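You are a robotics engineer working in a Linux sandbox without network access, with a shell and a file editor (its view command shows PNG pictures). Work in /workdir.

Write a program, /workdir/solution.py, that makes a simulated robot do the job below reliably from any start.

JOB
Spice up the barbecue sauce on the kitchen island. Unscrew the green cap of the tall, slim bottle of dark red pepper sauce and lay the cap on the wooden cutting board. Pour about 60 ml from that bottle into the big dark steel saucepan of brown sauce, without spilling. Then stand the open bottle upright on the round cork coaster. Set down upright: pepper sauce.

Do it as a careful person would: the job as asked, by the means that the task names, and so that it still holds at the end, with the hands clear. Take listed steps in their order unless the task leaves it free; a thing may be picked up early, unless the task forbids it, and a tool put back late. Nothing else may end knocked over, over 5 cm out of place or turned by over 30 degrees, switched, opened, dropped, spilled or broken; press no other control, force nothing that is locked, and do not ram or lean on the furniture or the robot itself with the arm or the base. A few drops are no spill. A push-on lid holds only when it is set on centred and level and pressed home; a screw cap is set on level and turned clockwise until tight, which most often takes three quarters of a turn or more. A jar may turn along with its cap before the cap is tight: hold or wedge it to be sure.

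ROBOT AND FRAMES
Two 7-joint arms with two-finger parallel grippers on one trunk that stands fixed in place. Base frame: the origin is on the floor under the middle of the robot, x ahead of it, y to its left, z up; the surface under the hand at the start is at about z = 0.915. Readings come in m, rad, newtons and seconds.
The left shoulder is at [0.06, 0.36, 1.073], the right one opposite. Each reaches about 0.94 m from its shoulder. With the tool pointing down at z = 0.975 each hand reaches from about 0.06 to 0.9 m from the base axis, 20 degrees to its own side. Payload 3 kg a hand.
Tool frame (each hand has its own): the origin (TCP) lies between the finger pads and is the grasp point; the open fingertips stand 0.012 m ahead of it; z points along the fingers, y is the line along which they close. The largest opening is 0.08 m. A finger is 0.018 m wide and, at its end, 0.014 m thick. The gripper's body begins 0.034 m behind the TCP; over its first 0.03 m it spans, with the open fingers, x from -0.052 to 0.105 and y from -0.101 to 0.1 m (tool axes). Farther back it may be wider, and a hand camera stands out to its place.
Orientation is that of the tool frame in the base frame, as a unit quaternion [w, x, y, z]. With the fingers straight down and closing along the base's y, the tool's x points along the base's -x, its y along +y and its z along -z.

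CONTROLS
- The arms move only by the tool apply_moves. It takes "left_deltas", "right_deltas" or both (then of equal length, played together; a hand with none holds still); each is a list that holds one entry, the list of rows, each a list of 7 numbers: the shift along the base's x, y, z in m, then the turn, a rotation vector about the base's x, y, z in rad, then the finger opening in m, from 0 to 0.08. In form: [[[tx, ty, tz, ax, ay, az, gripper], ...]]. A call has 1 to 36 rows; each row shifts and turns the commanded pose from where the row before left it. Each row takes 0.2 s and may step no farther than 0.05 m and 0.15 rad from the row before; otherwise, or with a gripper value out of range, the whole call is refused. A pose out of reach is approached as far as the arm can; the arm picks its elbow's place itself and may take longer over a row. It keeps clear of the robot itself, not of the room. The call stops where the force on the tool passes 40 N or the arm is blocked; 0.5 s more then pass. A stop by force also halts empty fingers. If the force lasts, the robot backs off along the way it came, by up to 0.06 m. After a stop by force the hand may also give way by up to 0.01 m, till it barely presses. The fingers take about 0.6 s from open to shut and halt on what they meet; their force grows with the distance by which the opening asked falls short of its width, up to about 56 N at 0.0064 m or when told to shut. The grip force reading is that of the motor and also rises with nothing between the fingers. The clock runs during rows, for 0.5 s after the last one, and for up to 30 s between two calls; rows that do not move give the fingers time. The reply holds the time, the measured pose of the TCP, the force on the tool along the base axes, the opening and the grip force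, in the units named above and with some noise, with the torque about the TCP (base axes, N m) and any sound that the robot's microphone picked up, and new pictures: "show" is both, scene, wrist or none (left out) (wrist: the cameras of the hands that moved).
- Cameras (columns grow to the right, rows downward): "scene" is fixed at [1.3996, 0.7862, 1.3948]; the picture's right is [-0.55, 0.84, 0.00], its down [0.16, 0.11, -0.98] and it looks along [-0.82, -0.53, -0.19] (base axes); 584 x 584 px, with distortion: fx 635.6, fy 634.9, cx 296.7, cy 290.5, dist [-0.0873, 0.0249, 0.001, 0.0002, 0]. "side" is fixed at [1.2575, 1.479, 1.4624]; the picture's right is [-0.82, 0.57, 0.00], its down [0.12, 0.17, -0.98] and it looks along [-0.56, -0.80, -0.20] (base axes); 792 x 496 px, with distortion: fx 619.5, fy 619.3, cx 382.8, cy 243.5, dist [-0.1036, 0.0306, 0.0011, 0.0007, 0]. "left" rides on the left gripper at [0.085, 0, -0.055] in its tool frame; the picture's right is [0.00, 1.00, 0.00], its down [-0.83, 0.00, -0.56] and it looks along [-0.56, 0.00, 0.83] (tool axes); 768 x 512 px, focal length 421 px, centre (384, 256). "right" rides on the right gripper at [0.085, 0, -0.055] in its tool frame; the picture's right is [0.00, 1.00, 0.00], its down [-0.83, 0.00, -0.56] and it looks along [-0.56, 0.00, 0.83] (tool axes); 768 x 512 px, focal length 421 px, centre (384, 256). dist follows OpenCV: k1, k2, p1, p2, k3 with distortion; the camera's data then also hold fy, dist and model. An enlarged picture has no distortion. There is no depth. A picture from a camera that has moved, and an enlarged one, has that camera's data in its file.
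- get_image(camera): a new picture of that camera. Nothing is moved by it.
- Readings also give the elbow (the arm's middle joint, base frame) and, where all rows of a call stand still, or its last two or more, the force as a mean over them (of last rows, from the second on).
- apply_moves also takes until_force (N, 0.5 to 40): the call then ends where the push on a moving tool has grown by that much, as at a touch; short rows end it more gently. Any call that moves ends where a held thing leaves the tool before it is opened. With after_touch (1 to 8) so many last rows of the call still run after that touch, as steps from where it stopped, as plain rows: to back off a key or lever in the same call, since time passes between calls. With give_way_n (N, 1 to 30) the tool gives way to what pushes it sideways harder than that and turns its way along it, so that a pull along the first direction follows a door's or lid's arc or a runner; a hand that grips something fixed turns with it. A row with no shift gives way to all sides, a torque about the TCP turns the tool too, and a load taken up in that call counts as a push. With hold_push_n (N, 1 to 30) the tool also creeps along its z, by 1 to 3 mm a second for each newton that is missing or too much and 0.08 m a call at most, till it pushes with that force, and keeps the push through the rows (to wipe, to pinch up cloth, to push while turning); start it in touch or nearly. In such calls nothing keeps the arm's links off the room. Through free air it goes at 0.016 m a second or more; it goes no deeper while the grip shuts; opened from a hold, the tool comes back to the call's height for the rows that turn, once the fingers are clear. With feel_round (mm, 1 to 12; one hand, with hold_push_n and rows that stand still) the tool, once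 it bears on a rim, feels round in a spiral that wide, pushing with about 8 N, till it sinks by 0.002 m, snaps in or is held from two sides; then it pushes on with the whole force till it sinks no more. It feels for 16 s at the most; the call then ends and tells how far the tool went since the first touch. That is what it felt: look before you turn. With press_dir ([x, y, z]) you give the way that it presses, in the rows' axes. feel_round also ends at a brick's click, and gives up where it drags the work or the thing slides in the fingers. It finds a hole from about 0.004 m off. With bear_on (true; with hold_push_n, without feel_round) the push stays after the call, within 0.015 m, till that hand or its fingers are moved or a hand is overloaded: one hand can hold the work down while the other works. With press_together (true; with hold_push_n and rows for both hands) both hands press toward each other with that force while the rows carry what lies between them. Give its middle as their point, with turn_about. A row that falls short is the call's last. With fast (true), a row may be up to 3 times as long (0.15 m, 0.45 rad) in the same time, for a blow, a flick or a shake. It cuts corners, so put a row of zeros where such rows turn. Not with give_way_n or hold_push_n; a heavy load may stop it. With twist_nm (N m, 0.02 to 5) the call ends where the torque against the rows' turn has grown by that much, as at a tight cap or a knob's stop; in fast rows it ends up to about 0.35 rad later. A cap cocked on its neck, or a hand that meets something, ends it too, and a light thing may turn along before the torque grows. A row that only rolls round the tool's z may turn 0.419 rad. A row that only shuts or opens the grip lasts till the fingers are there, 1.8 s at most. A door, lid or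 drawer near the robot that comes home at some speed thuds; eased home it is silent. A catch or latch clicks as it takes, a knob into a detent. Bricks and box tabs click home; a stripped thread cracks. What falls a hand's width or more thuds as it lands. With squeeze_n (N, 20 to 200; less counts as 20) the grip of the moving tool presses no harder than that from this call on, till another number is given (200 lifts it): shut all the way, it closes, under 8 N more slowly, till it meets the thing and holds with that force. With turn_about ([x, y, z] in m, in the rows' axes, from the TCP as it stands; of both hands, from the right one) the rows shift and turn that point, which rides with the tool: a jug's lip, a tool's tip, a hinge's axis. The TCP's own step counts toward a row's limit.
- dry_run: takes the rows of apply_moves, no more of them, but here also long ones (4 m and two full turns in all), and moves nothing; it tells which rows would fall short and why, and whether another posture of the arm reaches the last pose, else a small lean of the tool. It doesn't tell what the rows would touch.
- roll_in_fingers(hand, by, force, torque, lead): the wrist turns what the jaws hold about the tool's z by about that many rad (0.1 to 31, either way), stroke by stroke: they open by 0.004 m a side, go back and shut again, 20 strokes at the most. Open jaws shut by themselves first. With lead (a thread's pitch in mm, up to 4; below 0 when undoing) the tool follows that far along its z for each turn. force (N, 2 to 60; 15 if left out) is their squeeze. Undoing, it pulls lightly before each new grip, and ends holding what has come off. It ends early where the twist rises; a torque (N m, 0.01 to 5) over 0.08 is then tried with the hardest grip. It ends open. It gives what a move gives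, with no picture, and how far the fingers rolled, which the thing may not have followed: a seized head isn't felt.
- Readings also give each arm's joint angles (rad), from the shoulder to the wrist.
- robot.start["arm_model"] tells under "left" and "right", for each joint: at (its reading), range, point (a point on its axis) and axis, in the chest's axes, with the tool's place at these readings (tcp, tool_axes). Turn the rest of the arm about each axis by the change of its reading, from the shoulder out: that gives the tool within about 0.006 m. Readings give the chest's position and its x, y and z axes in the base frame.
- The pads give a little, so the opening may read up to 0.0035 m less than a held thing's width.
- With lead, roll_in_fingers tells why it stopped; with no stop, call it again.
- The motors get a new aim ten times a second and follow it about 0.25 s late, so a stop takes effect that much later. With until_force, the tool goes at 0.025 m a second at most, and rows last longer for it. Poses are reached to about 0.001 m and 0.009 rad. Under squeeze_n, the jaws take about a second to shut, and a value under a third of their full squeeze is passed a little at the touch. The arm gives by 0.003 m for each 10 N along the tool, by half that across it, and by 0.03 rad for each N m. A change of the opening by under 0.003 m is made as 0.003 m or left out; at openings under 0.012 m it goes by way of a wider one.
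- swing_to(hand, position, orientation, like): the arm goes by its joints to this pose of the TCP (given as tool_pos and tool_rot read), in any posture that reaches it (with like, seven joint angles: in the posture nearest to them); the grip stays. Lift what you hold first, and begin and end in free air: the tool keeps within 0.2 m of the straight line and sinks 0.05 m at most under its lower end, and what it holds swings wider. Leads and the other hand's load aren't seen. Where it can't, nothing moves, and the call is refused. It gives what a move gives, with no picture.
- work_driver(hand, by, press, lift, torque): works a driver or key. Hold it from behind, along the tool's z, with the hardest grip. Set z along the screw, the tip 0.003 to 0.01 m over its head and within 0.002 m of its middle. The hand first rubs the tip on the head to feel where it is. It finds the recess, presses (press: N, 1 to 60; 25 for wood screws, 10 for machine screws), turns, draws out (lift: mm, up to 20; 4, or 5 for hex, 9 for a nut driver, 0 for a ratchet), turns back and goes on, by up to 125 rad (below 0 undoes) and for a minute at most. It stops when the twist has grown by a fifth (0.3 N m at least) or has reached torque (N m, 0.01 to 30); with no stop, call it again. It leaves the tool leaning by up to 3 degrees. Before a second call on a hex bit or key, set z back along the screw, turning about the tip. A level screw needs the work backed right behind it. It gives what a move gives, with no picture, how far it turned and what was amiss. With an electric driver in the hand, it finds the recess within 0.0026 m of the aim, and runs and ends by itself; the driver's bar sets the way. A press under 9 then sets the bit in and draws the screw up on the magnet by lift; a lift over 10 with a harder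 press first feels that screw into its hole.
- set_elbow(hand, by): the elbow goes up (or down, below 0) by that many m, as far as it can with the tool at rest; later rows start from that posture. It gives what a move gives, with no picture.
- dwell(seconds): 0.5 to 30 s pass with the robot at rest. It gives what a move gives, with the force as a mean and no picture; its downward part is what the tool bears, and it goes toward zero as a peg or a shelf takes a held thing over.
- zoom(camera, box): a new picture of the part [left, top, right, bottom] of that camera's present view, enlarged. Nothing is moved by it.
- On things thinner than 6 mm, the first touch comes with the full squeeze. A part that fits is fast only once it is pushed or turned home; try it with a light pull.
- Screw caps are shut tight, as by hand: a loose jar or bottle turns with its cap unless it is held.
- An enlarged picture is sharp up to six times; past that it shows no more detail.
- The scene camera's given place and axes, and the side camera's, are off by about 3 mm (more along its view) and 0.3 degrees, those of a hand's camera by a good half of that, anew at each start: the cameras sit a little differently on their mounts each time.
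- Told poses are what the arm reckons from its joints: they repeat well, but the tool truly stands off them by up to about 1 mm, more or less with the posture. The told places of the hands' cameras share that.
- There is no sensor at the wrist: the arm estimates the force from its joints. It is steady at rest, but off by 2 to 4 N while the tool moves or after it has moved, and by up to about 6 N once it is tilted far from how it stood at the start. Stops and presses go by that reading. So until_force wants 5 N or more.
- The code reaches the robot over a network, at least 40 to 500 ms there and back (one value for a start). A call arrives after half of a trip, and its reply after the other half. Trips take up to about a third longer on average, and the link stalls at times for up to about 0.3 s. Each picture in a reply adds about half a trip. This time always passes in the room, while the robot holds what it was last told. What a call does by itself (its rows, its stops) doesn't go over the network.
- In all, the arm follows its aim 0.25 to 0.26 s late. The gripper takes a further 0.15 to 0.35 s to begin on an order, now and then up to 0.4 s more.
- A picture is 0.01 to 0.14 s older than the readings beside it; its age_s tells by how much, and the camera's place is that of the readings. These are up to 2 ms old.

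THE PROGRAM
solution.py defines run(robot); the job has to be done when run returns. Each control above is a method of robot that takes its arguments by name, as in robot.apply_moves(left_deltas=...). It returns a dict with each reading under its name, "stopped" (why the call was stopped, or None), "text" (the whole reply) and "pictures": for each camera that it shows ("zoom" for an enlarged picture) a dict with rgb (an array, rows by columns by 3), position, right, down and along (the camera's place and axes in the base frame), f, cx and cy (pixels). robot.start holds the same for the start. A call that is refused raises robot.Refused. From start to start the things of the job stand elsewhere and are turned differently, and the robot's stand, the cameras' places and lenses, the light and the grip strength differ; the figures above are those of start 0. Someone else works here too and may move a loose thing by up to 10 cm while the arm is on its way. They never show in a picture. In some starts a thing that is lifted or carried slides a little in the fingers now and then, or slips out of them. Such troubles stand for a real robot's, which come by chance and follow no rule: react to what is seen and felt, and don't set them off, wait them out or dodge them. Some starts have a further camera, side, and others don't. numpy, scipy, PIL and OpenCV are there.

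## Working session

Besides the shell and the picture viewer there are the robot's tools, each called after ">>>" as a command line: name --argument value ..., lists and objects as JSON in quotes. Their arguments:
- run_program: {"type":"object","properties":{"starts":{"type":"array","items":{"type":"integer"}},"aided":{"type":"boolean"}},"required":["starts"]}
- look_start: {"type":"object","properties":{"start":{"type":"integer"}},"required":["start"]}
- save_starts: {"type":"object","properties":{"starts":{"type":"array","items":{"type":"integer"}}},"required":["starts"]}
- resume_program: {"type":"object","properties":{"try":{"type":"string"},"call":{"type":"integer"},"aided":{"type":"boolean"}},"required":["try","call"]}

Start 0 reads:
time_s: 0.0
left_tool_pos: [0.4851, 0.194, 1.3446]
left_tool_rot: [0.0, 0.001, 1.0, 0.0]
left_ft_force: [0.0, 0.0, 0.0]
left_ft_torque: [0.0, 0.0, 0.0]
left_width: 0.0799
left_finger_force: 0.1
left_joint angles: [0.204, -0.239, 0.136, 1.62, 0.033, 1.758, 0.342]
left_elbow: [0.0619, 0.348, 1.3991]
right_tool_pos: [0.5113, -0.3181, 1.3367]
right_tool_rot: [0.001, 0.0, 1.0, 0.0]
right_ft_force: [0.0, 0.0, 0.0]
right_ft_torque: [0.0, 0.0, 0.0]
right_width: 0.0799
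right_finger_force: 0.0
right_joint angles: [-0.009, -0.257, 0.082, 1.663, 0.021, 1.733, 0.075]
right_elbow: [0.059, -0.353, 1.4001]
chest position: [0.0001, -0.0001, 1.073]
chest axes: [[1.0, 0.0, 0.0], [0.0, 1.0, 0.0], [0.0, 0.0, 1.0]]
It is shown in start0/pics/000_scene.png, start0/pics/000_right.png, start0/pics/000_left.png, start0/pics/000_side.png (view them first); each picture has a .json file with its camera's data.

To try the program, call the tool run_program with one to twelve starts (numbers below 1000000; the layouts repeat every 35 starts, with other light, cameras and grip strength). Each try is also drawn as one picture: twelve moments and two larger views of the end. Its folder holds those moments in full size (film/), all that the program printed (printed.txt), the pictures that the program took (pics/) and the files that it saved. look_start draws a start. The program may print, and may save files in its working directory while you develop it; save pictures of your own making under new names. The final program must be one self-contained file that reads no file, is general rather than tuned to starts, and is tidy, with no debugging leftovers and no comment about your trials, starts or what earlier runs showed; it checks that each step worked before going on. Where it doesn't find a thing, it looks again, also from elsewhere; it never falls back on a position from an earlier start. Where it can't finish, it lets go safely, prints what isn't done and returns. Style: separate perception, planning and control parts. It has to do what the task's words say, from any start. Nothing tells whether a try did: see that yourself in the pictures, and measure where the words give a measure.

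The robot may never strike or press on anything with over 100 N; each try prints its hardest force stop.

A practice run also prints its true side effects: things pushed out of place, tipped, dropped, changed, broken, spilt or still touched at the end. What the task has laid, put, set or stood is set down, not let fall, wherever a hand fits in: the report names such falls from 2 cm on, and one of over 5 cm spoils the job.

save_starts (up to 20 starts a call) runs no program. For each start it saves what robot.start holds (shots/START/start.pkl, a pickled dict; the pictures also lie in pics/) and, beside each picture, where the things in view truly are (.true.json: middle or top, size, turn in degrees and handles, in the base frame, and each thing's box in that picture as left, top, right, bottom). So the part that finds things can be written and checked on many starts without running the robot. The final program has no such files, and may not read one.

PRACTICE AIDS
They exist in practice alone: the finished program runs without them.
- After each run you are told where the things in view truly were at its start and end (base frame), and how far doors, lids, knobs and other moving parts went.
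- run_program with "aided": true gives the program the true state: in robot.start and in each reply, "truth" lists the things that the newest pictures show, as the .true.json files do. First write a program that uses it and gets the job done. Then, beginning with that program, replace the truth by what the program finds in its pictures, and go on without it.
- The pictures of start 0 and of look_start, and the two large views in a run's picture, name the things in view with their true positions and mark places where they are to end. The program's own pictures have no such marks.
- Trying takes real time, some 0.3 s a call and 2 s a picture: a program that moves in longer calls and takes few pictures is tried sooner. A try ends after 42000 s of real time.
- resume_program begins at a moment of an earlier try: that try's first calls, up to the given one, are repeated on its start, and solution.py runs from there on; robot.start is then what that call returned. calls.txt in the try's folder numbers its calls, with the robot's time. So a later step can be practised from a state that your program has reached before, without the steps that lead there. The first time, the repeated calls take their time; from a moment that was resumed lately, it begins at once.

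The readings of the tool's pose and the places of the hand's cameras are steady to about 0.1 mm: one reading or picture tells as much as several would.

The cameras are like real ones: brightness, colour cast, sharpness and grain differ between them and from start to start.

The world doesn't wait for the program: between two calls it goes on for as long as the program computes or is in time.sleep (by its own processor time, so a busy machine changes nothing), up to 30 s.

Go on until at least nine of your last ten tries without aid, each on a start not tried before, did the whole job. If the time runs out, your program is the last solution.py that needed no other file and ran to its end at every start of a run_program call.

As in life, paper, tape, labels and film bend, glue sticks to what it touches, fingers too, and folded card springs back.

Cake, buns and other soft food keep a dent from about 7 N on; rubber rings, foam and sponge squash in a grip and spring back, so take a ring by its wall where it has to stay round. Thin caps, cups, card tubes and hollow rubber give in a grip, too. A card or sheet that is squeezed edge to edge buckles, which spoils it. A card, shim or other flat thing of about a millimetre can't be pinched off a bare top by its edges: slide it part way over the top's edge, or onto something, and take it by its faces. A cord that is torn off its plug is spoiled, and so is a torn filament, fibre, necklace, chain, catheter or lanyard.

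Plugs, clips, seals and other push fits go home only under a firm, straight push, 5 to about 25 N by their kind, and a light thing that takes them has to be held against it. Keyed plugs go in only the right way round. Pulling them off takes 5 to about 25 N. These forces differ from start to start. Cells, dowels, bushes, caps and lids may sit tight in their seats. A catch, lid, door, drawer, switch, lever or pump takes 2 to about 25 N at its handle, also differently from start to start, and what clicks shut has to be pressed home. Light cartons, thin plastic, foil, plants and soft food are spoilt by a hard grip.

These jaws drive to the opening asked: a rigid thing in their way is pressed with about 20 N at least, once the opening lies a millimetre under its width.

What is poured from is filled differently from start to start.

```bash
cd /workdir; ls -laR . | head -50; cat start0/pics/*.json; nproc; python3 -c "import cv2,scipy,numpy;print(cv2.__version__,scipy.__version__,numpy.__version__)"
```

```text
.:
total 16
drwxr-xr-x  4 agent agent 4096 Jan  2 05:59 .
drwxr-xr-x 22 root  root  4096 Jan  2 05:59 ..
drwxr-xr-x  2 agent agent 4096 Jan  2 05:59 pics
drwxr-xr-x  3 agent agent 4096 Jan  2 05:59 start0

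./pics:
total 8
drwxr-xr-x 2 agent agent 4096 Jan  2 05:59 .
drwxr-xr-x 4 agent agent 4096 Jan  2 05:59 ..

./start0:
total 12
drwxr-xr-x 3 agent agent 4096 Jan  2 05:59 .
drwxr-xr-x 4 agent agent 4096 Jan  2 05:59 ..
drwxr-xr-x 2 agent agent 4096 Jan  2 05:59 pics

./start0/pics:
total 2024
drwxr-xr-x 2 agent agent   4096 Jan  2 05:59 .
drwxr-xr-x 3 agent agent   4096 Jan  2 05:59 ..
-rw-r--r-- 1 agent agent    195 Jan  1  1970 000_left.json
-rw-r--r-- 1 agent agent 543119 Jan  1  1970 000_left.png
-rw-r--r-- 1 agent agent    195 Jan  1  1970 000_right.json
-rw-r--r-- 1 agent agent 488206 Jan  1  1970 000_right.png
-rw-r--r-- 1 agent agent    273 Jan  1  1970 000_scene.json
-rw-r--r-- 1 agent agent 499480 Jan  1  1970 000_scene.png
-rw-r--r-- 1 agent agent    275 Jan  1  1970 000_side.json
-rw-r--r-- 1 agent agent 511459 Jan  1  1970 000_side.png
{"position": [0.3991, 0.1945, 1.3987], "right": [0.0023, 1.0, -0.0018], "down": [0.829, -0.0009, 0.5592], "along": [0.5592, -0.0028, -0.829], "f": 420.6, "cx": 384.0, "cy": 256.0, "age_s": 0.025}{"position": [0.426, -0.3173, 1.3917], "right": [0.0021, 1.0, -0.0022], "down": [0.8277, -0.0005, 0.5612], "along": [0.5612, -0.003, -0.8277], "f": 420.6, "cx": 384.0, "cy": 256.0, "age_s": 0.05}{"position": [1.3996, 0.7862, 1.3948], "right": [-0.5453, 0.8382, 0.0], "down": [0.1628, 0.1059, -0.981], "along": [-0.8223, -0.5349, -0.1942], "f": 635.6, "cx": 296.7, "cy": 290.5, "fy": 634.9, "dist": [-0.0873, 0.0249, 0.001, 0.0002, 0], "model": "radial", "age_s": 0.09}{"position": [1.2575, 1.479, 1.4624], "right": [-0.8218, 0.5698, 0.0], "down": [0.1155, 0.1666, -0.9792], "along": [-0.5579, -0.8048, -0.2027], "f": 619.5, "cx": 382.8, "cy": 243.5, "fy": 619.3, "dist": [-0.1036, 0.0306, 0.0011, 0.0007, 0], "model": "radial", "age_s": 0.064}2
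4.12.0 1.16.1 2.3.5
```

View /workdir/start0/pics/000_scene.png

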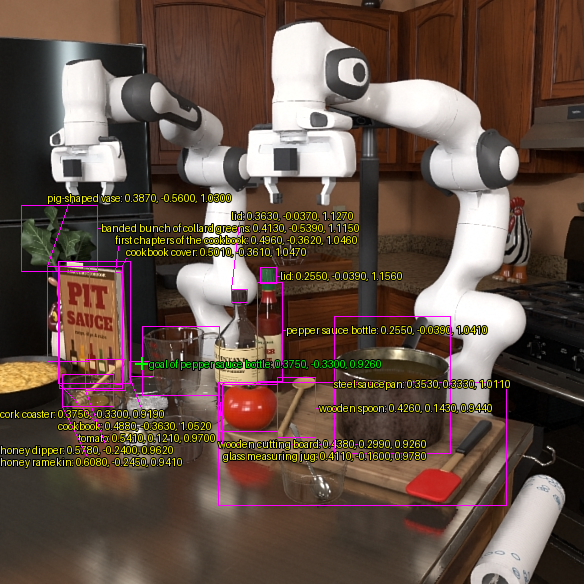

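View /workdir/start0/pics/000_side.png

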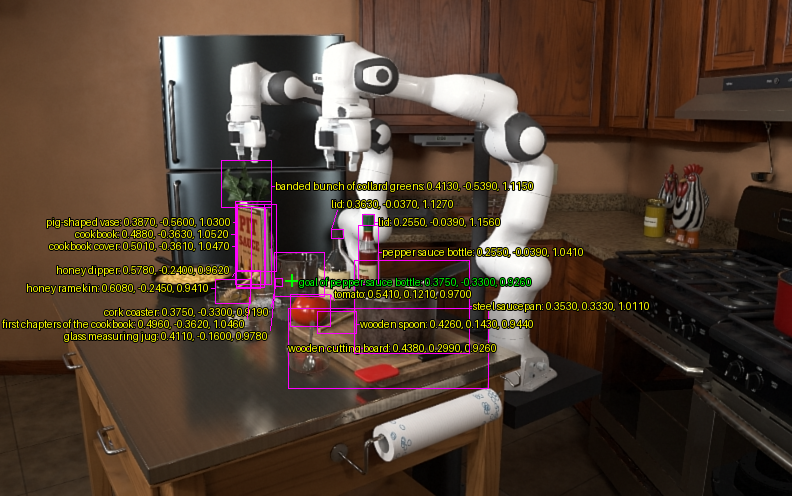

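View /workdir/start0/pics/000_left.png

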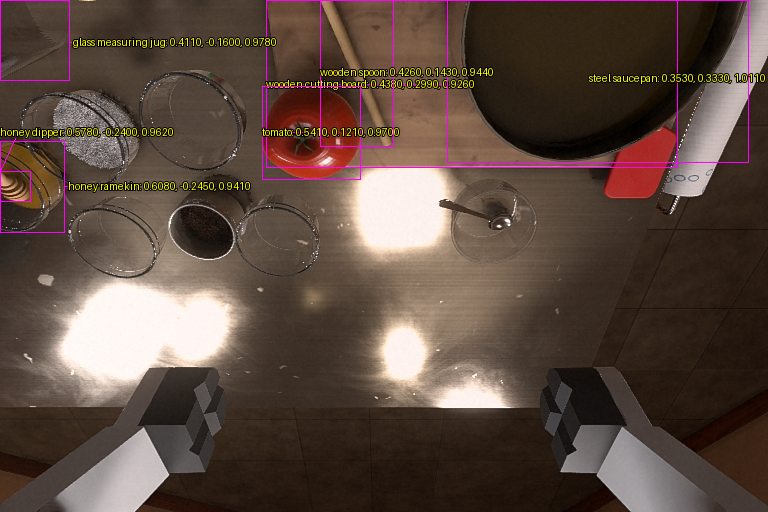

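View /workdir/start0/pics/000_right.png

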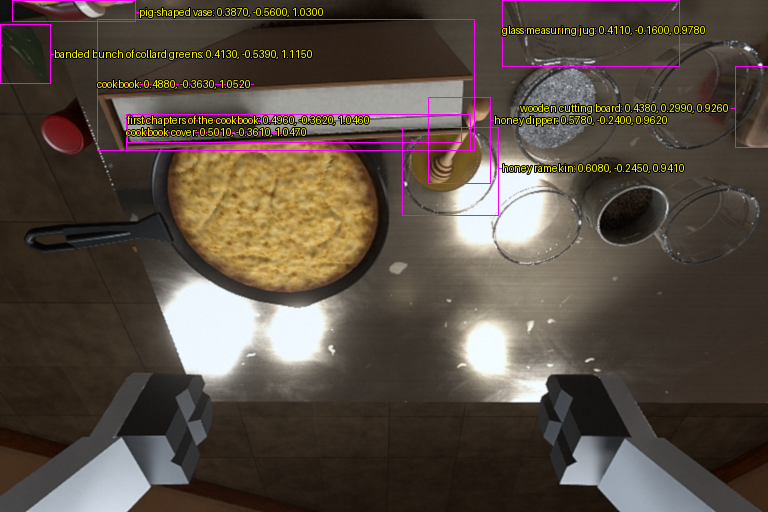

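>>> save_starts --starts '[0,1,2,3,4,5,6,7,8,9,10,11,12,13,14,15,16,17,18,19]'

```text
shots/0: start.pkl, pics/000_scene.true.json, pics/000_right.true.json, pics/000_left.true.json, pics/000_side.true.json
shots/1: start.pkl, pics/000_scene.true.json, pics/000_right.true.json, pics/000_left.true.json, pics/000_side.true.json
shots/2: start.pkl, pics/000_scene.true.json, pics/000_right.true.json, pics/000_left.true.json, pics/000_side.true.json
shots/3: start.pkl, pics/000_scene.true.json, pics/000_right.true.json, pics/000_left.true.json, pics/000_side.true.json
shots/4: start.pkl, pics/000_scene.true.json, pics/000_right.true.json, pics/000_left.true.json, pics/000_side.true.json
shots/5: start.pkl, pics/000_scene.true.json, pics/000_right.true.json, pics/000_left.true.json, pics/000_side.true.json
shots/6: start.pkl, pics/000_scene.true.json, pics/000_right.true.json, pics/000_left.true.json, pics/000_side.true.json
shots/7: start.pkl, pics/000_scene.true.json, pics/000_right.true.json, pics/000_left.true.json, pics/000_side.true.json
shots/8: start.pkl, pics/000_scene.true.json, pics/000_right.true.json, pics/000_left.true.json, pics/000_side.true.json
shots/9: start.pkl, pics/000_scene.true.json, pics/000_right.true.json, pics/000_left.true.json, pics/000_side.true.json
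shots/10: start.pkl, pics/000_scene.true.json, pics/000_right.true.json, pics/000_left.true.json, pics/000_side.true.json
shots/11: start.pkl, pics/000_scene.true.json, pics/000_right.true.json, pics/000_left.true.json, pics/000_side.true.json
shots/12: start.pkl, pics/000_scene.true.json, pics/000_right.true.json, pics/000_left.true.json, pics/000_side.true.json
shots/13: start.pkl, pics/000_scene.true.json, pics/000_right.true.json, pics/000_left.true.json, pics/000_side.true.json
shots/14: start.pkl, pics/000_scene.true.json, pics/000_right.true.json, pics/000_left.true.json, pics/000_side.true.json
shots/15: start.pkl, pics/000_scene.true.json, pics/000_right.true.json, pics/000_left.true.json, pics/000_side.true.json
shots/16: start.pkl, pics/000_scene.true.json, pics/000_right.true.json, pics/000_left.true.json, pics/000_side.true.json
shots/17: start.pkl, pics/000_scene.true.json, pics/000_right.true.json, pics/000_left.true.json, pics/000_side.true.json
shots/18: start.pkl, pics/000_scene.true.json, pics/000_right.true.json, pics/000_left.true.json, pics/000_side.true.json
shots/19: start.pkl, pics/000_scene.true.json, pics/000_right.true.json, pics/000_left.true.json, pics/000_side.true.json
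```

```bash
cd /workdir; ls shots/0/pics shots/1/pics; cat shots/0/pics/000_scene.true.json; python3 -c "
import pickle
s=pickle.load(open('shots/0/start.pkl','rb'))
for k,v in s.items():
    if k=='pictures':
        for c,p in v.items(): print(c,{a:(b if a!='rgb' else b.shape) for a,b in p.items()})
    else: print(k,v)
"
```

```text
shots/0/pics:
000_left.json
000_left.png
000_left.true.json
000_right.json
000_right.png
000_right.true.json
000_scene.json
000_scene.png
000_scene.true.json
000_side.json
000_side.png
000_side.true.json

shots/1/pics:
000_left.json
000_left.png
000_left.true.json
000_right.json
000_right.png
000_right.true.json
000_scene.json
000_scene.png
000_scene.true.json
000_side.json
000_side.png
000_side.true.json
{"time_s": 0.0, "things": [{"name": "pepper sauce bottle", "centre": [0.255, -0.039, 1.041], "size": [0.058, 0.058, 0.253], "yaw": 90.0, "tilt": 0, "foot_top_z": [0.915, 1.168], "box": [257, 282, 282, 381]}, {"name": "wooden cutting board", "centre": [0.438, 0.299, 0.926], "size": [0.433, 0.306, 0.022], "yaw": 90.0, "tilt": 0, "foot_top_z": [0.915, 0.937], "box": [218, 382, 506, 505]}, {"name": "steel saucepan", "centre": [0.353, 0.333, 1.011], "size": [0.364, 0.197, 0.149], "yaw": -169.0, "tilt": 0, "foot_top_z": [0.937, 1.086], "box": [334, 316, 450, 453]}, {"name": "cork coaster", "centre": [0.375, -0.33, 0.919], "size": [0.1, 0.1, 0.008], "yaw": 53.0, "tilt": 0, "foot_top_z": [0.915, 0.923], "box": [129, 361, 153, 376]}, {"name": "cookbook cover", "centre": [0.501, -0.361, 1.047], "handles": [[0.497, -0.274, 1.073]], "moves": "turns", "axis": [0.0, 0.0, -1.0], "pivot": [0.507, -0.45, 0.915], "now": 0.0, "shut_open": [0.0, 175.0], "box": [59, 266, 122, 388]}, {"name": "first chapters of the cookbook", "centre": [0.496, -0.362, 1.046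], "handles": [[0.492, -0.278, 1.073]], "moves": "turns", "axis": [0.0, 0.0, -1.0], "pivot": [0.506, -0.449, 0.915], "now": 0.0, "shut_open": [0.0, 165.0], "box": [115, 272, 122, 384]}, {"name": "banded bunch of collard greens", "centre": [0.413, -0.539, 1.115], "size": [0.199, 0.137, 0.389], "yaw": 90.0, "tilt": 4, "foot_top_z": [0.916, 1.313], "box": [21, 205, 97, 271]}, {"name": "cookbook", "centre": [0.488, -0.363, 1.052], "size": [0.181, 0.028, 0.274], "yaw": 93.0, "tilt": 0, "foot_top_z": [0.915, 1.189], "box": [58, 261, 130, 383]}, {"name": "lid", "centre": [0.363, -0.037, 1.127], "size": [0.033, 0.033, 0.022], "yaw": 94.0, "tilt": 0, "foot_top_z": [1.116, 1.138], "box": [231, 289, 247, 302]}, {"name": "lid", "centre": [0.255, -0.039, 1.156], "size": [0.035, 0.035, 0.03], "yaw": 90.0, "tilt": 0, "foot_top_z": [1.141, 1.171], "box": [260, 267, 276, 283]}, {"name": "tomato", "centre": [0.541, 0.121, 0.97], "corners": [[0.499, 0.147, 0.976], [0.519, 0.078, 0.966], [0.583, 0.094, 0.966], [0.56, 0.165, 0.97]], "top_z": 1.006, "box": [222, 384, 277, 431]}, {"name": "honey dipper", "centre": [0.578, -0.24, 0.962], "size": [0.026, 0.026, 0.125], "yaw": 88.0, "tilt": 58, "foot_top_z": [0.915, 1.01], "box": [85, 359, 125, 390]}, {"name": "glass measuring jug", "centre": [0.411, -0.16, 0.978], "size": [0.134, 0.149, 0.125], "yaw": 95.0, "tilt": 0, "foot_top_z": [0.915, 1.04], "box": [142, 326, 219, 395]}, {"name": "wooden spoon", "centre": [0.426, 0.143, 0.944], "size": [0.291, 0.046, 0.014], "yaw": -157.0, "tilt": 0, "foot_top_z": [0.937, 0.951], "box": [277, 377, 315, 437]}, {"name": "pig-shaped vase", "centre": [0.387, -0.56, 1.03], "size": [0.152, 0.147, 0.231], "yaw": 128.0, "tilt": 0, "foot_top_z": [0.915, 1.146], "box": [47, 266, 89, 361]}, {"name": "honey ramekin", "centre":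 [0.608, -0.245, 0.941], "size": [0.102, 0.102, 0.052], "yaw": 90.0, "tilt": 0, "foot_top_z": [0.915, 0.967], "box": [62, 374, 113, 406]}]}stopped None
text time_s: 0.0
left_tool_pos: [0.4851, 0.194, 1.3446]
left_tool_rot: [0.0, 0.001, 1.0, 0.0]
left_ft_force: [0.0, 0.0, 0.0]
left_ft_torque: [0.0, 0.0, 0.0]
left_width: 0.0799
left_finger_force: 0.1
left_joint angles: [0.204, -0.239, 0.136, 1.62, 0.033, 1.758, 0.342]
left_elbow: [0.0619, 0.348, 1.3991]
right_tool_pos: [0.5113, -0.3181, 1.3367]
right_tool_rot: [0.001, 0.0, 1.0, 0.0]
right_ft_force: [0.0, 0.0, 0.0]
right_ft_torque: [0.0, 0.0, 0.0]
right_width: 0.0799
right_finger_force: 0.0
right_joint angles: [-0.009, -0.257, 0.082, 1.663, 0.021, 1.733, 0.075]
right_elbow: [0.059, -0.353, 1.4001]
chest position: [0.0001, -0.0001, 1.073]
chest axes: [[1.0, 0.0, 0.0], [0.0, 1.0, 0.0], [0.0, 0.0, 1.0]]
time_s 0.0
left_tool_pos [0.4851, 0.194, 1.3446]
left_tool_rot [0.0, 0.001, 1.0, 0.0]
left_ft_force [0.0, 0.0, 0.0]
left_ft_torque [0.0, 0.0, 0.0]
left_width 0.0799
left_finger_force 0.1
left_joint angles [0.204, -0.239, 0.136, 1.62, 0.033, 1.758, 0.342]
left_elbow [0.0619, 0.348, 1.3991]
right_tool_pos [0.5113, -0.3181, 1.3367]
right_tool_rot [0.001, 0.0, 1.0, 0.0]
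right_ft_force [0.0, 0.0, 0.0]
right_ft_torque [0.0, 0.0, 0.0]
right_width 0.0799
right_finger_force 0.0
right_joint angles [-0.009, -0.257, 0.082, 1.663, 0.021, 1.733, 0.075]
right_elbow [0.059, -0.353, 1.4001]
chest position [0.0001, -0.0001, 1.073]
chest axes [[1.0, 0.0, 0.0], [0.0, 1.0, 0.0], [0.0, 0.0, 1.0]]
scene {'position': array([1.3996, 0.7862, 1.3948]), 'right': array([-0.5453,  0.8382,  0.    ]), 'down': array([ 0.1628,  0.1059, -0.981 ]), 'along': array([-0.8223, -0.5349, -0.1942]), 'f': 635.6, 'cx': 296.7, 'cy': 290.5, 'fy': 634.9, 'dist': array([-0.0873,  0.0249,  0.001 ,  0.0002,  0.    ]), 'model': 'radial', 'age_s': 0.09, 'rgb': (584, 584, 3)}
right {'position': array([ 0.426 , -0.3173,  1.3917]), 'right': array([ 0.0021,  1.    , -0.0022]), 'down': array([ 8.277e-01, -5.000e-04,  5.612e-01]), 'along': array([ 0.5612, -0.003 , -0.8277]), 'f': 420.6, 'cx': 384.0, 'cy': 256.0, 'age_s': 0.05, 'rgb': (512, 768, 3)}
left {'position': array([0.3991, 0.1945, 1.3987]), 'right': array([ 0.0023,  1.    , -0.0018]), 'down': array([ 0.829 , -0.0009,  0.5592]), 'along': array([ 0.5592, -0.0028, -0.829 ]), 'f': 420.6, 'cx': 384.0, 'cy': 256.0, 'age_s': 0.025, 'rgb': (512, 768, 3)}
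side {'position': array([1.2575, 1.479 , 1.4624]), 'right': array([-0.8218,  0.5698,  0.    ]), 'down': array([ 0.1155,  0.1666, -0.9792]), 'along': array([-0.5579, -0.8048, -0.2027]), 'f': 619.5, 'cx': 382.8, 'cy': 243.5, 'fy': 619.3, 'dist': array([-0.1036,  0.0306,  0.0011,  0.0007,  0.    ]), 'model': 'radial', 'age_s': 0.064, 'rgb': (496, 792, 3)}
arm_model {'left': {'at': [0.2049, -0.23841, 0.13631, 1.62036, 0.03246, 1.75824, 0.34243], 'range': [[-2.86234, 2.86234], [-1.72788, 1.72788], [-2.86234, 2.86234], [0.10472, 3.03687], [-2.86234, 2.86234], [-0.57596, 3.12414], [-3.64774, 2.07694]], 'point': [[0.06, 0.36, 0.0], [0.06, 0.36, 0.0], [-0.013, 0.3752, 0.3071], [0.0624, 0.348, 0.3264], [0.4024, 0.2236, 0.4786], [0.4024, 0.2236, 0.4786], [0.4852, 0.194, 0.3715]], 'axis': [[0.0, 0.0, -1.0], [0.2035, 0.9791, 0.0], [0.2312, -0.048, -0.9717], [0.3309, 0.9431, 0.0321], [-0.9253, 0.3309, -0.1854], [0.3367, 0.9416, 0.0002], [0.0009, -0.0006, 1.0]], 'slides': [False, False, False, False, False, False, False], 'tcp': [0.4851, 0.1941, 0.2715], 'tool_axes': [[-1.0, 0.0009, 0.0009], [0.0009, 1.0, 0.0006], [-0.0009, 0.0006, -1.0]]}, 'right': {'at': [-0.0082, -0.25691, 0.08168, 1.6626, 0.02077, 1.73364, 0.07453], 'range': [[-2.86234, 2.86234], [-1.72788, 1.72788], [-2.86234, 2.86234], [0.10472, 3.03687], [-2.86234, 2.86234], [-0.57596, 3.12414], [-3.64774, 2.07694]], 'point': [[0.06, -0.36, 0.0], [0.06, -0.36, 0.0], [-0.0203, -0.3593, 0.3056], [0.0593, -0.3533, 0.3265], [0.4235, -0.3245, 0.4707], [0.4235, -0.3245, 0.4707], [0.5114, -0.318, 0.3638]], 'axis': [[0.0, 0.0, 1.0], [0.0082, 1.0, 0.0], [-0.2541, 0.0021, 0.9672], [-0.0707, 0.9973, -0.0207], [0.9838, 0.0731, 0.1635], [-0.0741, 0.9973, -0.0002], [0.0014, -0.0001, -1.0]], 'slides': [False, False, False, False, False, False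, False], 'tcp': [0.5116, -0.318, 0.2638], 'tool_axes': [[-1.0, 0.0004, -0.0014], [0.0004, 1.0, -0.0001], [0.0014, -0.0001, -1.0]]}}
```

>>> save_starts --starts '[20,21,22,23,24,25,26,27,28,29,30,31,32,33,34]'

```text
shots/20: start.pkl, pics/000_scene.true.json, pics/000_right.true.json, pics/000_left.true.json, pics/000_side.true.json
shots/21: start.pkl, pics/000_scene.true.json, pics/000_right.true.json, pics/000_left.true.json, pics/000_side.true.json
shots/22: start.pkl, pics/000_scene.true.json, pics/000_right.true.json, pics/000_left.true.json, pics/000_side.true.json
shots/23: start.pkl, pics/000_scene.true.json, pics/000_right.true.json, pics/000_left.true.json, pics/000_side.true.json
shots/24: start.pkl, pics/000_scene.true.json, pics/000_right.true.json, pics/000_left.true.json, pics/000_side.true.json
shots/25: start.pkl, pics/000_scene.true.json, pics/000_right.true.json, pics/000_left.true.json, pics/000_side.true.json
shots/26: start.pkl, pics/000_scene.true.json, pics/000_right.true.json, pics/000_left.true.json, pics/000_side.true.json
shots/27: start.pkl, pics/000_scene.true.json, pics/000_right.true.json, pics/000_left.true.json, pics/000_side.true.json
shots/28: start.pkl, pics/000_scene.true.json, pics/000_right.true.json, pics/000_left.true.json, pics/000_side.true.json
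shots/29: start.pkl, pics/000_scene.true.json, pics/000_right.true.json, pics/000_left.true.json, pics/000_side.true.json
shots/30: start.pkl, pics/000_scene.true.json, pics/000_right.true.json, pics/000_left.true.json, pics/000_side.true.json
shots/31: start.pkl, pics/000_scene.true.json, pics/000_right.true.json, pics/000_left.true.json, pics/000_side.true.json
shots/32: start.pkl, pics/000_scene.true.json, pics/000_right.true.json, pics/000_left.true.json, pics/000_side.true.json
shots/33: start.pkl, pics/000_scene.true.json, pics/000_right.true.json, pics/000_left.true.json, pics/000_side.true.json
shots/34: start.pkl, pics/000_scene.true.json, pics/000_right.true.json, pics/000_left.true.json, pics/000_side.true.json
```

```bash
cd /workdir; cat > /tmp/tab.py <<'E'
import pickle,json,glob,numpy as np
for s in range(35):
    st=pickle.load(open(f'shots/{s}/start.pkl','rb'))
    T={}
    for f in sorted(glob.glob(f'shots/{s}/pics/*.true.json')):
        for t in json.load(open(f))['things']:
            T[(t['name'],tuple(t['centre']))]=t
    def g(n): return [t for (k,_),t in T.items() if k==n]
    o=f'{s:2d} '
    for n in ['pepper sauce bottle','steel saucepan','wooden cutting board','cork coaster']:
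        for t in g(n): o+=f" {n[:6]} {t['centre']} y{t.get('yaw')} "
        if not g(n): o+=f' {n[:6]} NONE '
    print(o, list(st['pictures']), np.round(st['pictures']['scene']['position'],2), st['chest position'])
E
python3 /tmp/tab.py
```

```text
 0  pepper [0.255, -0.039, 1.041] y90.0  steel  [0.353, 0.333, 1.011] y-169.0  wooden [0.438, 0.299, 0.926] y90.0  cork c [0.375, -0.33, 0.919] y53.0  ['scene', 'right', 'left', 'side'] [1.4  0.79 1.39] [0.0001, -0.0001, 1.073]
 1  pepper [0.524, -0.158, 1.041] y-19.0  steel  [0.603, 0.383, 1.011] y-169.0  wooden [0.688, 0.349, 0.926] y90.0  cork c [0.578, -0.271, 0.919] y162.0  ['scene', 'right', 'left', 'side'] [1.48 0.29 1.4 ] [0.0001, 0.0001, 1.0731]
 2  pepper [0.245, -0.166, 1.041] y-81.0  steel  [0.353, 0.333, 1.011] y-169.0  wooden [0.438, 0.299, 0.926] y90.0  cork c [0.33, -0.314, 0.919] y61.0  ['scene', 'right', 'left', 'side'] [1.52 0.36 1.55] [0.0001, 0.0001, 1.0729]
 3  pepper [0.253, -0.13, 1.041] y-4.0  steel  [0.353, 0.283, 1.011] y-169.0  wooden [0.438, 0.249, 0.926] y90.0  cork c [0.264, -0.358, 0.919] y-87.0  ['scene', 'right', 'left', 'side'] [1.34 0.75 1.44] [0.0, -0.0002, 1.0729]
 4  pepper [0.268, -0.158, 1.041] y-171.0  steel  [0.353, 0.333, 1.011] y-169.0  wooden [0.438, 0.299, 0.926] y90.0  cork c [0.379, -0.338, 0.919] y-76.0  ['scene', 'right', 'left', 'side'] [ 0.68 -0.79  1.49] [0.0001, 0.0, 1.0728]
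 5  pepper [0.256, 0.044, 1.041] y85.0  steel  [0.353, 0.383, 1.011] y-169.0  wooden [0.438, 0.349, 0.926] y90.0  cork c [0.363, -0.309, 0.919] y-161.0  ['scene', 'right', 'left', 'side'] [0.75 0.96 1.35] [-0.0, -0.0001, 1.0732]
 6  pepper [0.275, -0.149, 1.041] y56.0  steel  [0.353, 0.383, 1.011] y-169.0  wooden [0.438, 0.349, 0.926] y90.0  cork c [0.347, -0.282, 0.919] y-111.0  ['scene', 'right', 'left', 'side'] [1.12 0.47 1.56] [0.0001, 0.0002, 1.0731]
 7  pepper [0.298, -0.049, 1.041] y24.0  steel  [0.403, 0.383, 1.011] y-169.0  wooden [0.488, 0.349, 0.926] y90.0  cork c [0.334, -0.265, 0.919] y-167.0  ['scene', 'right', 'left', 'side'] [0.27 1.   1.56] [-0.0001, -0.0001, 1.0728]
 8  pepper [0.397, -0.108, 1.041] y-155.0  steel  [0.503, 0.283, 1.011] y-169.0  wooden [0.588, 0.249, 0.926] y90.0  cork c [0.473, -0.354, 0.919] y84.0  ['scene', 'right', 'left', 'side'] [0.31 0.97 1.32] [0.0001, 0.0001, 1.0729]
 9  pepper [0.255, 0.011, 1.041] y90.0  steel  [0.353, 0.383, 1.011] y-169.0  wooden [0.438, 0.349, 0.926] y90.0  cork c [0.344, -0.296, 0.919] y103.0  ['scene', 'right', 'left', 'side'] [0.07 1.05 1.33] [0.0001, -0.0001, 1.0729]
10  pepper [0.326, -0.1, 1.041] y44.0  steel  [0.403, 0.383, 1.011] y-169.0  wooden [0.488, 0.349, 0.926] y90.0  cork c [0.383, -0.266, 0.919] y-52.0  ['scene', 'right', 'left', 'side'] [1.17 1.57 1.61] [0.0001, -0.0001, 1.073]
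11  pepper [0.255, -0.117, 1.041] y4.0  steel  [0.353, 0.333, 1.011] y-169.0  wooden [0.438, 0.299, 0.926] y90.0  cork c [0.322, -0.312, 0.919] y160.0  ['scene', 'right', 'left', 'side'] [1.14 1.01 1.53] [-0.0, 0.0, 1.0729]
12  pepper [0.243, -0.172, 1.041] y-76.0  steel  [0.353, 0.383, 1.011] y-169.0  wooden [0.438, 0.349, 0.926] y90.0  cork c [0.348, -0.313, 0.919] y-88.0  ['scene', 'right', 'left', 'side'] [1.17 0.51 1.35] [0.0001, 0.0, 1.0728]
13  pepper [0.305, -0.089, 1.041] y90.0  steel  [0.403, 0.283, 1.011] y-169.0  wooden [0.488, 0.249, 0.926] y90.0  cork c [0.355, -0.395, 0.919] y144.0  ['scene', 'right', 'left', 'side'] [1.28 0.21 1.4 ] [0.0001, 0.0001, 1.0731]
14  pepper [0.264, -0.182, 1.041] y104.0  steel  [0.353, 0.333, 1.011] y-169.0  wooden [0.438, 0.299, 0.926] y90.0  cork c [0.339, -0.333, 0.919] y-16.0  ['scene', 'right', 'left', 'side'] [0.16 1.34 1.54] [-0.0001, 0.0, 1.0731]
15  pepper [0.246, -0.071, 1.041] y129.0  steel  [0.353, 0.333, 1.011] y-169.0  wooden [0.438, 0.299, 0.926] y90.0  cork c [0.319, -0.342, 0.919] y-115.0  ['scene', 'right', 'left', 'side'] [ 0.45 -0.83  1.56] [-0.0001, -0.0, 1.073]
16  pepper [0.249, -0.046, 1.041] y146.0  steel  [0.353, 0.333, 1.011] y-169.0  wooden [0.438, 0.299, 0.926] y90.0  cork c [0.302, -0.345, 0.919] y-95.0  ['scene', 'right', 'left', 'side'] [0.45 0.99 1.39] [-0.0001, 0.0, 1.073]
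17  pepper [0.267, -0.206, 1.041] y-98.0  steel  [0.353, 0.333, 1.011] y-169.0  wooden [0.438, 0.299, 0.926] y90.0  cork c [0.311, -0.347, 0.919] y124.0  ['scene', 'right', 'left', 'side'] [1.27 0.13 1.34] [0.0001, 0.0, 1.0729]
18  pepper [0.257, -0.138, 1.041] y-1.0  steel  [0.353, 0.333, 1.011] y-169.0  wooden [0.438, 0.299, 0.926] y90.0  cork c [0.267, -0.311, 0.919] y71.0  ['scene', 'right', 'left', 'side'] [1.57 0.   1.49] [-0.0, -0.0001, 1.073]
19  pepper [0.305, -0.039, 1.041] y90.0  steel  [0.403, 0.333, 1.011] y-169.0  wooden [0.488, 0.299, 0.926] y90.0  cork c [0.318, -0.297, 0.919] y-1.0  ['scene', 'right', 'left', 'side'] [0.45 1.34 1.47] [0.0, -0.0, 1.073]
20  pepper [0.248, -0.162, 1.041] y-6.0  steel  [0.353, 0.333, 1.011] y-169.0  wooden [0.438, 0.299, 0.926] y90.0  cork c [0.277, -0.33, 0.919] y-42.0  ['scene', 'right', 'left', 'side'] [1.16 0.51 1.37] [0.0001, -0.0, 1.0728]
21  pepper [0.253, 0.056, 1.041] y168.0  steel  [0.353, 0.383, 1.011] y-169.0  wooden [0.438, 0.349, 0.926] y90.0  cork c [0.331, -0.296, 0.919] y-133.0  ['scene', 'right', 'left', 'side'] [1.08 1.56 1.68] [0.0001, 0.0, 1.0729]
22  pepper [0.241, -0.035, 1.041] y165.0  steel  [0.353, 0.283, 1.011] y-169.0  wooden [0.438, 0.249, 0.926] y90.0  cork c [0.258, -0.242, 0.919] y98.0  ['scene', 'right', 'left', 'side'] [0.72 0.86 1.33] [-0.0, 0.0001, 1.073]
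23  pepper [0.251, -0.143, 1.041] y166.0  steel  [0.353, 0.333, 1.011] y-169.0  wooden [0.438, 0.299, 0.926] y90.0  cork c [0.293, -0.349, 0.919] y103.0  ['scene', 'right', 'left', 'side'] [1.18 0.37 1.42] [0.0002, -0.0002, 1.0731]
24  pepper [0.255, -0.039, 1.041] y90.0  steel  [0.353, 0.333, 1.011] y-169.0  wooden [0.438, 0.299, 0.926] y90.0  cork c [0.352, -0.324, 0.919] y-158.0  ['scene', 'right', 'left', 'side'] [0.8  0.84 1.49] [-0.0002, -0.0, 1.0731]
25  pepper [0.268, -0.217, 1.041] y-152.0  steel  [0.353, 0.333, 1.011] y-169.0  wooden [0.438, 0.299, 0.926] y90.0  cork c [0.327, -0.349, 0.919] y-38.0  ['scene', 'right', 'left', 'side'] [2.49 1.65 2.07] [0.0, -0.0001, 1.0729]
26  pepper [0.298, -0.116, 1.041] y-119.0  steel  [0.403, 0.333, 1.011] y-169.0  wooden [0.488, 0.299, 0.926] y90.0  cork c [0.342, -0.344, 0.919] y-176.0  ['scene', 'right', 'left', 'side'] [1.61 0.18 1.54] [0.0001, -0.0001, 1.0731]
27  pepper [0.244, -0.199, 1.041] y-97.0  steel  [0.353, 0.333, 1.011] y-169.0  wooden [0.438, 0.299, 0.926] y90.0  cork c [0.392, -0.328, 0.919] y11.0  ['scene', 'right', 'left', 'side'] [1.13 0.55 1.38] [0.0002, 0.0, 1.073]
28  pepper [0.311, -0.129, 1.041] y28.0  steel  [0.403, 0.383, 1.011] y-169.0  wooden [0.488, 0.349, 0.926] y90.0  cork c [0.434, -0.309, 0.919] y-104.0  ['scene', 'right', 'left', 'side'] [0.06 1.37 1.51] [0.0, -0.0002, 1.0729]
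29  pepper [0.254, -0.117, 1.041] y-165.0  steel  [0.353, 0.333, 1.011] y-169.0  wooden [0.438, 0.299, 0.926] y90.0  cork c [0.304, -0.332, 0.919] y-140.0  ['scene', 'right', 'left', 'side'] [ 0.69 -0.77  1.51] [-0.0001, -0.0, 1.0729]
30  pepper [0.261, -0.168, 1.041] y-87.0  steel  [0.353, 0.333, 1.011] y-169.0  wooden [0.438, 0.299, 0.926] y90.0  cork c [0.361, -0.353, 0.919] y-126.0  ['scene', 'right', 'left', 'side'] [1.17 0.5  1.33] [0.0, -0.0001, 1.073]
31  pepper [0.266, -0.1, 1.041] y157.0  steel  [0.353, 0.383, 1.011] y-169.0  wooden [0.438, 0.349, 0.926] y90.0  cork c [0.362, -0.3, 0.919] y77.0  ['scene', 'right', 'left', 'side'] [0.79 0.87 1.55] [-0.0, 0.0002, 1.0729]
32  pepper [0.454, 0.021, 1.041] y98.0  steel  [0.553, 0.433, 1.011] y-169.0  wooden [0.638, 0.399, 0.926] y90.0  cork c [0.527, -0.257, 0.919] y109.0  ['scene', 'right', 'left', 'side'] [1.16 0.87 1.32] [-0.0, 0.0, 1.0729]
33  pepper [0.246, -0.089, 1.041] y37.0  steel  [0.353, 0.333, 1.011] y-169.0  wooden [0.438, 0.299, 0.926] y90.0  cork c [0.382, -0.344, 0.919] y102.0  ['scene', 'right', 'left', 'side'] [1.05 0.66 1.39] [-0.0001, 0.0001, 1.0732]
34  pepper [0.389, -0.019, 1.041] y-6.0  steel  [0.503, 0.383, 1.011] y-169.0  wooden [0.588, 0.349, 0.926] y90.0  cork c [0.445, -0.297, 0.919] y-141.0  ['scene', 'right', 'left', 'side'] [0.3  1.37 1.53] [-0.0001, 0.0002, 1.073]
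```

```bash
cd /workdir; mkdir -p my; cat > /tmp/m.py <<'E'
import cv2,numpy as np
for k in range(3):
    ims=[]
    for s in range(k*12,k*12+12):
        if s>=35: ims.append(np.zeros((500,500,3),np.uint8)); continue
        im=cv2.imread(f'shots/{s}/pics/000_scene.png'); im=cv2.resize(im,(500,500)); cv2.putText(im,str(s),(5,25),0,1,(0,255,0),2); ims.append(im)
    cv2.imwrite(f'my/sc{k}.png',np.vstack([np.hstack(ims[i*4:i*4+4]) for i in range(3)]))
E
python3 /tmp/m.py
```

```text
(no output)
```

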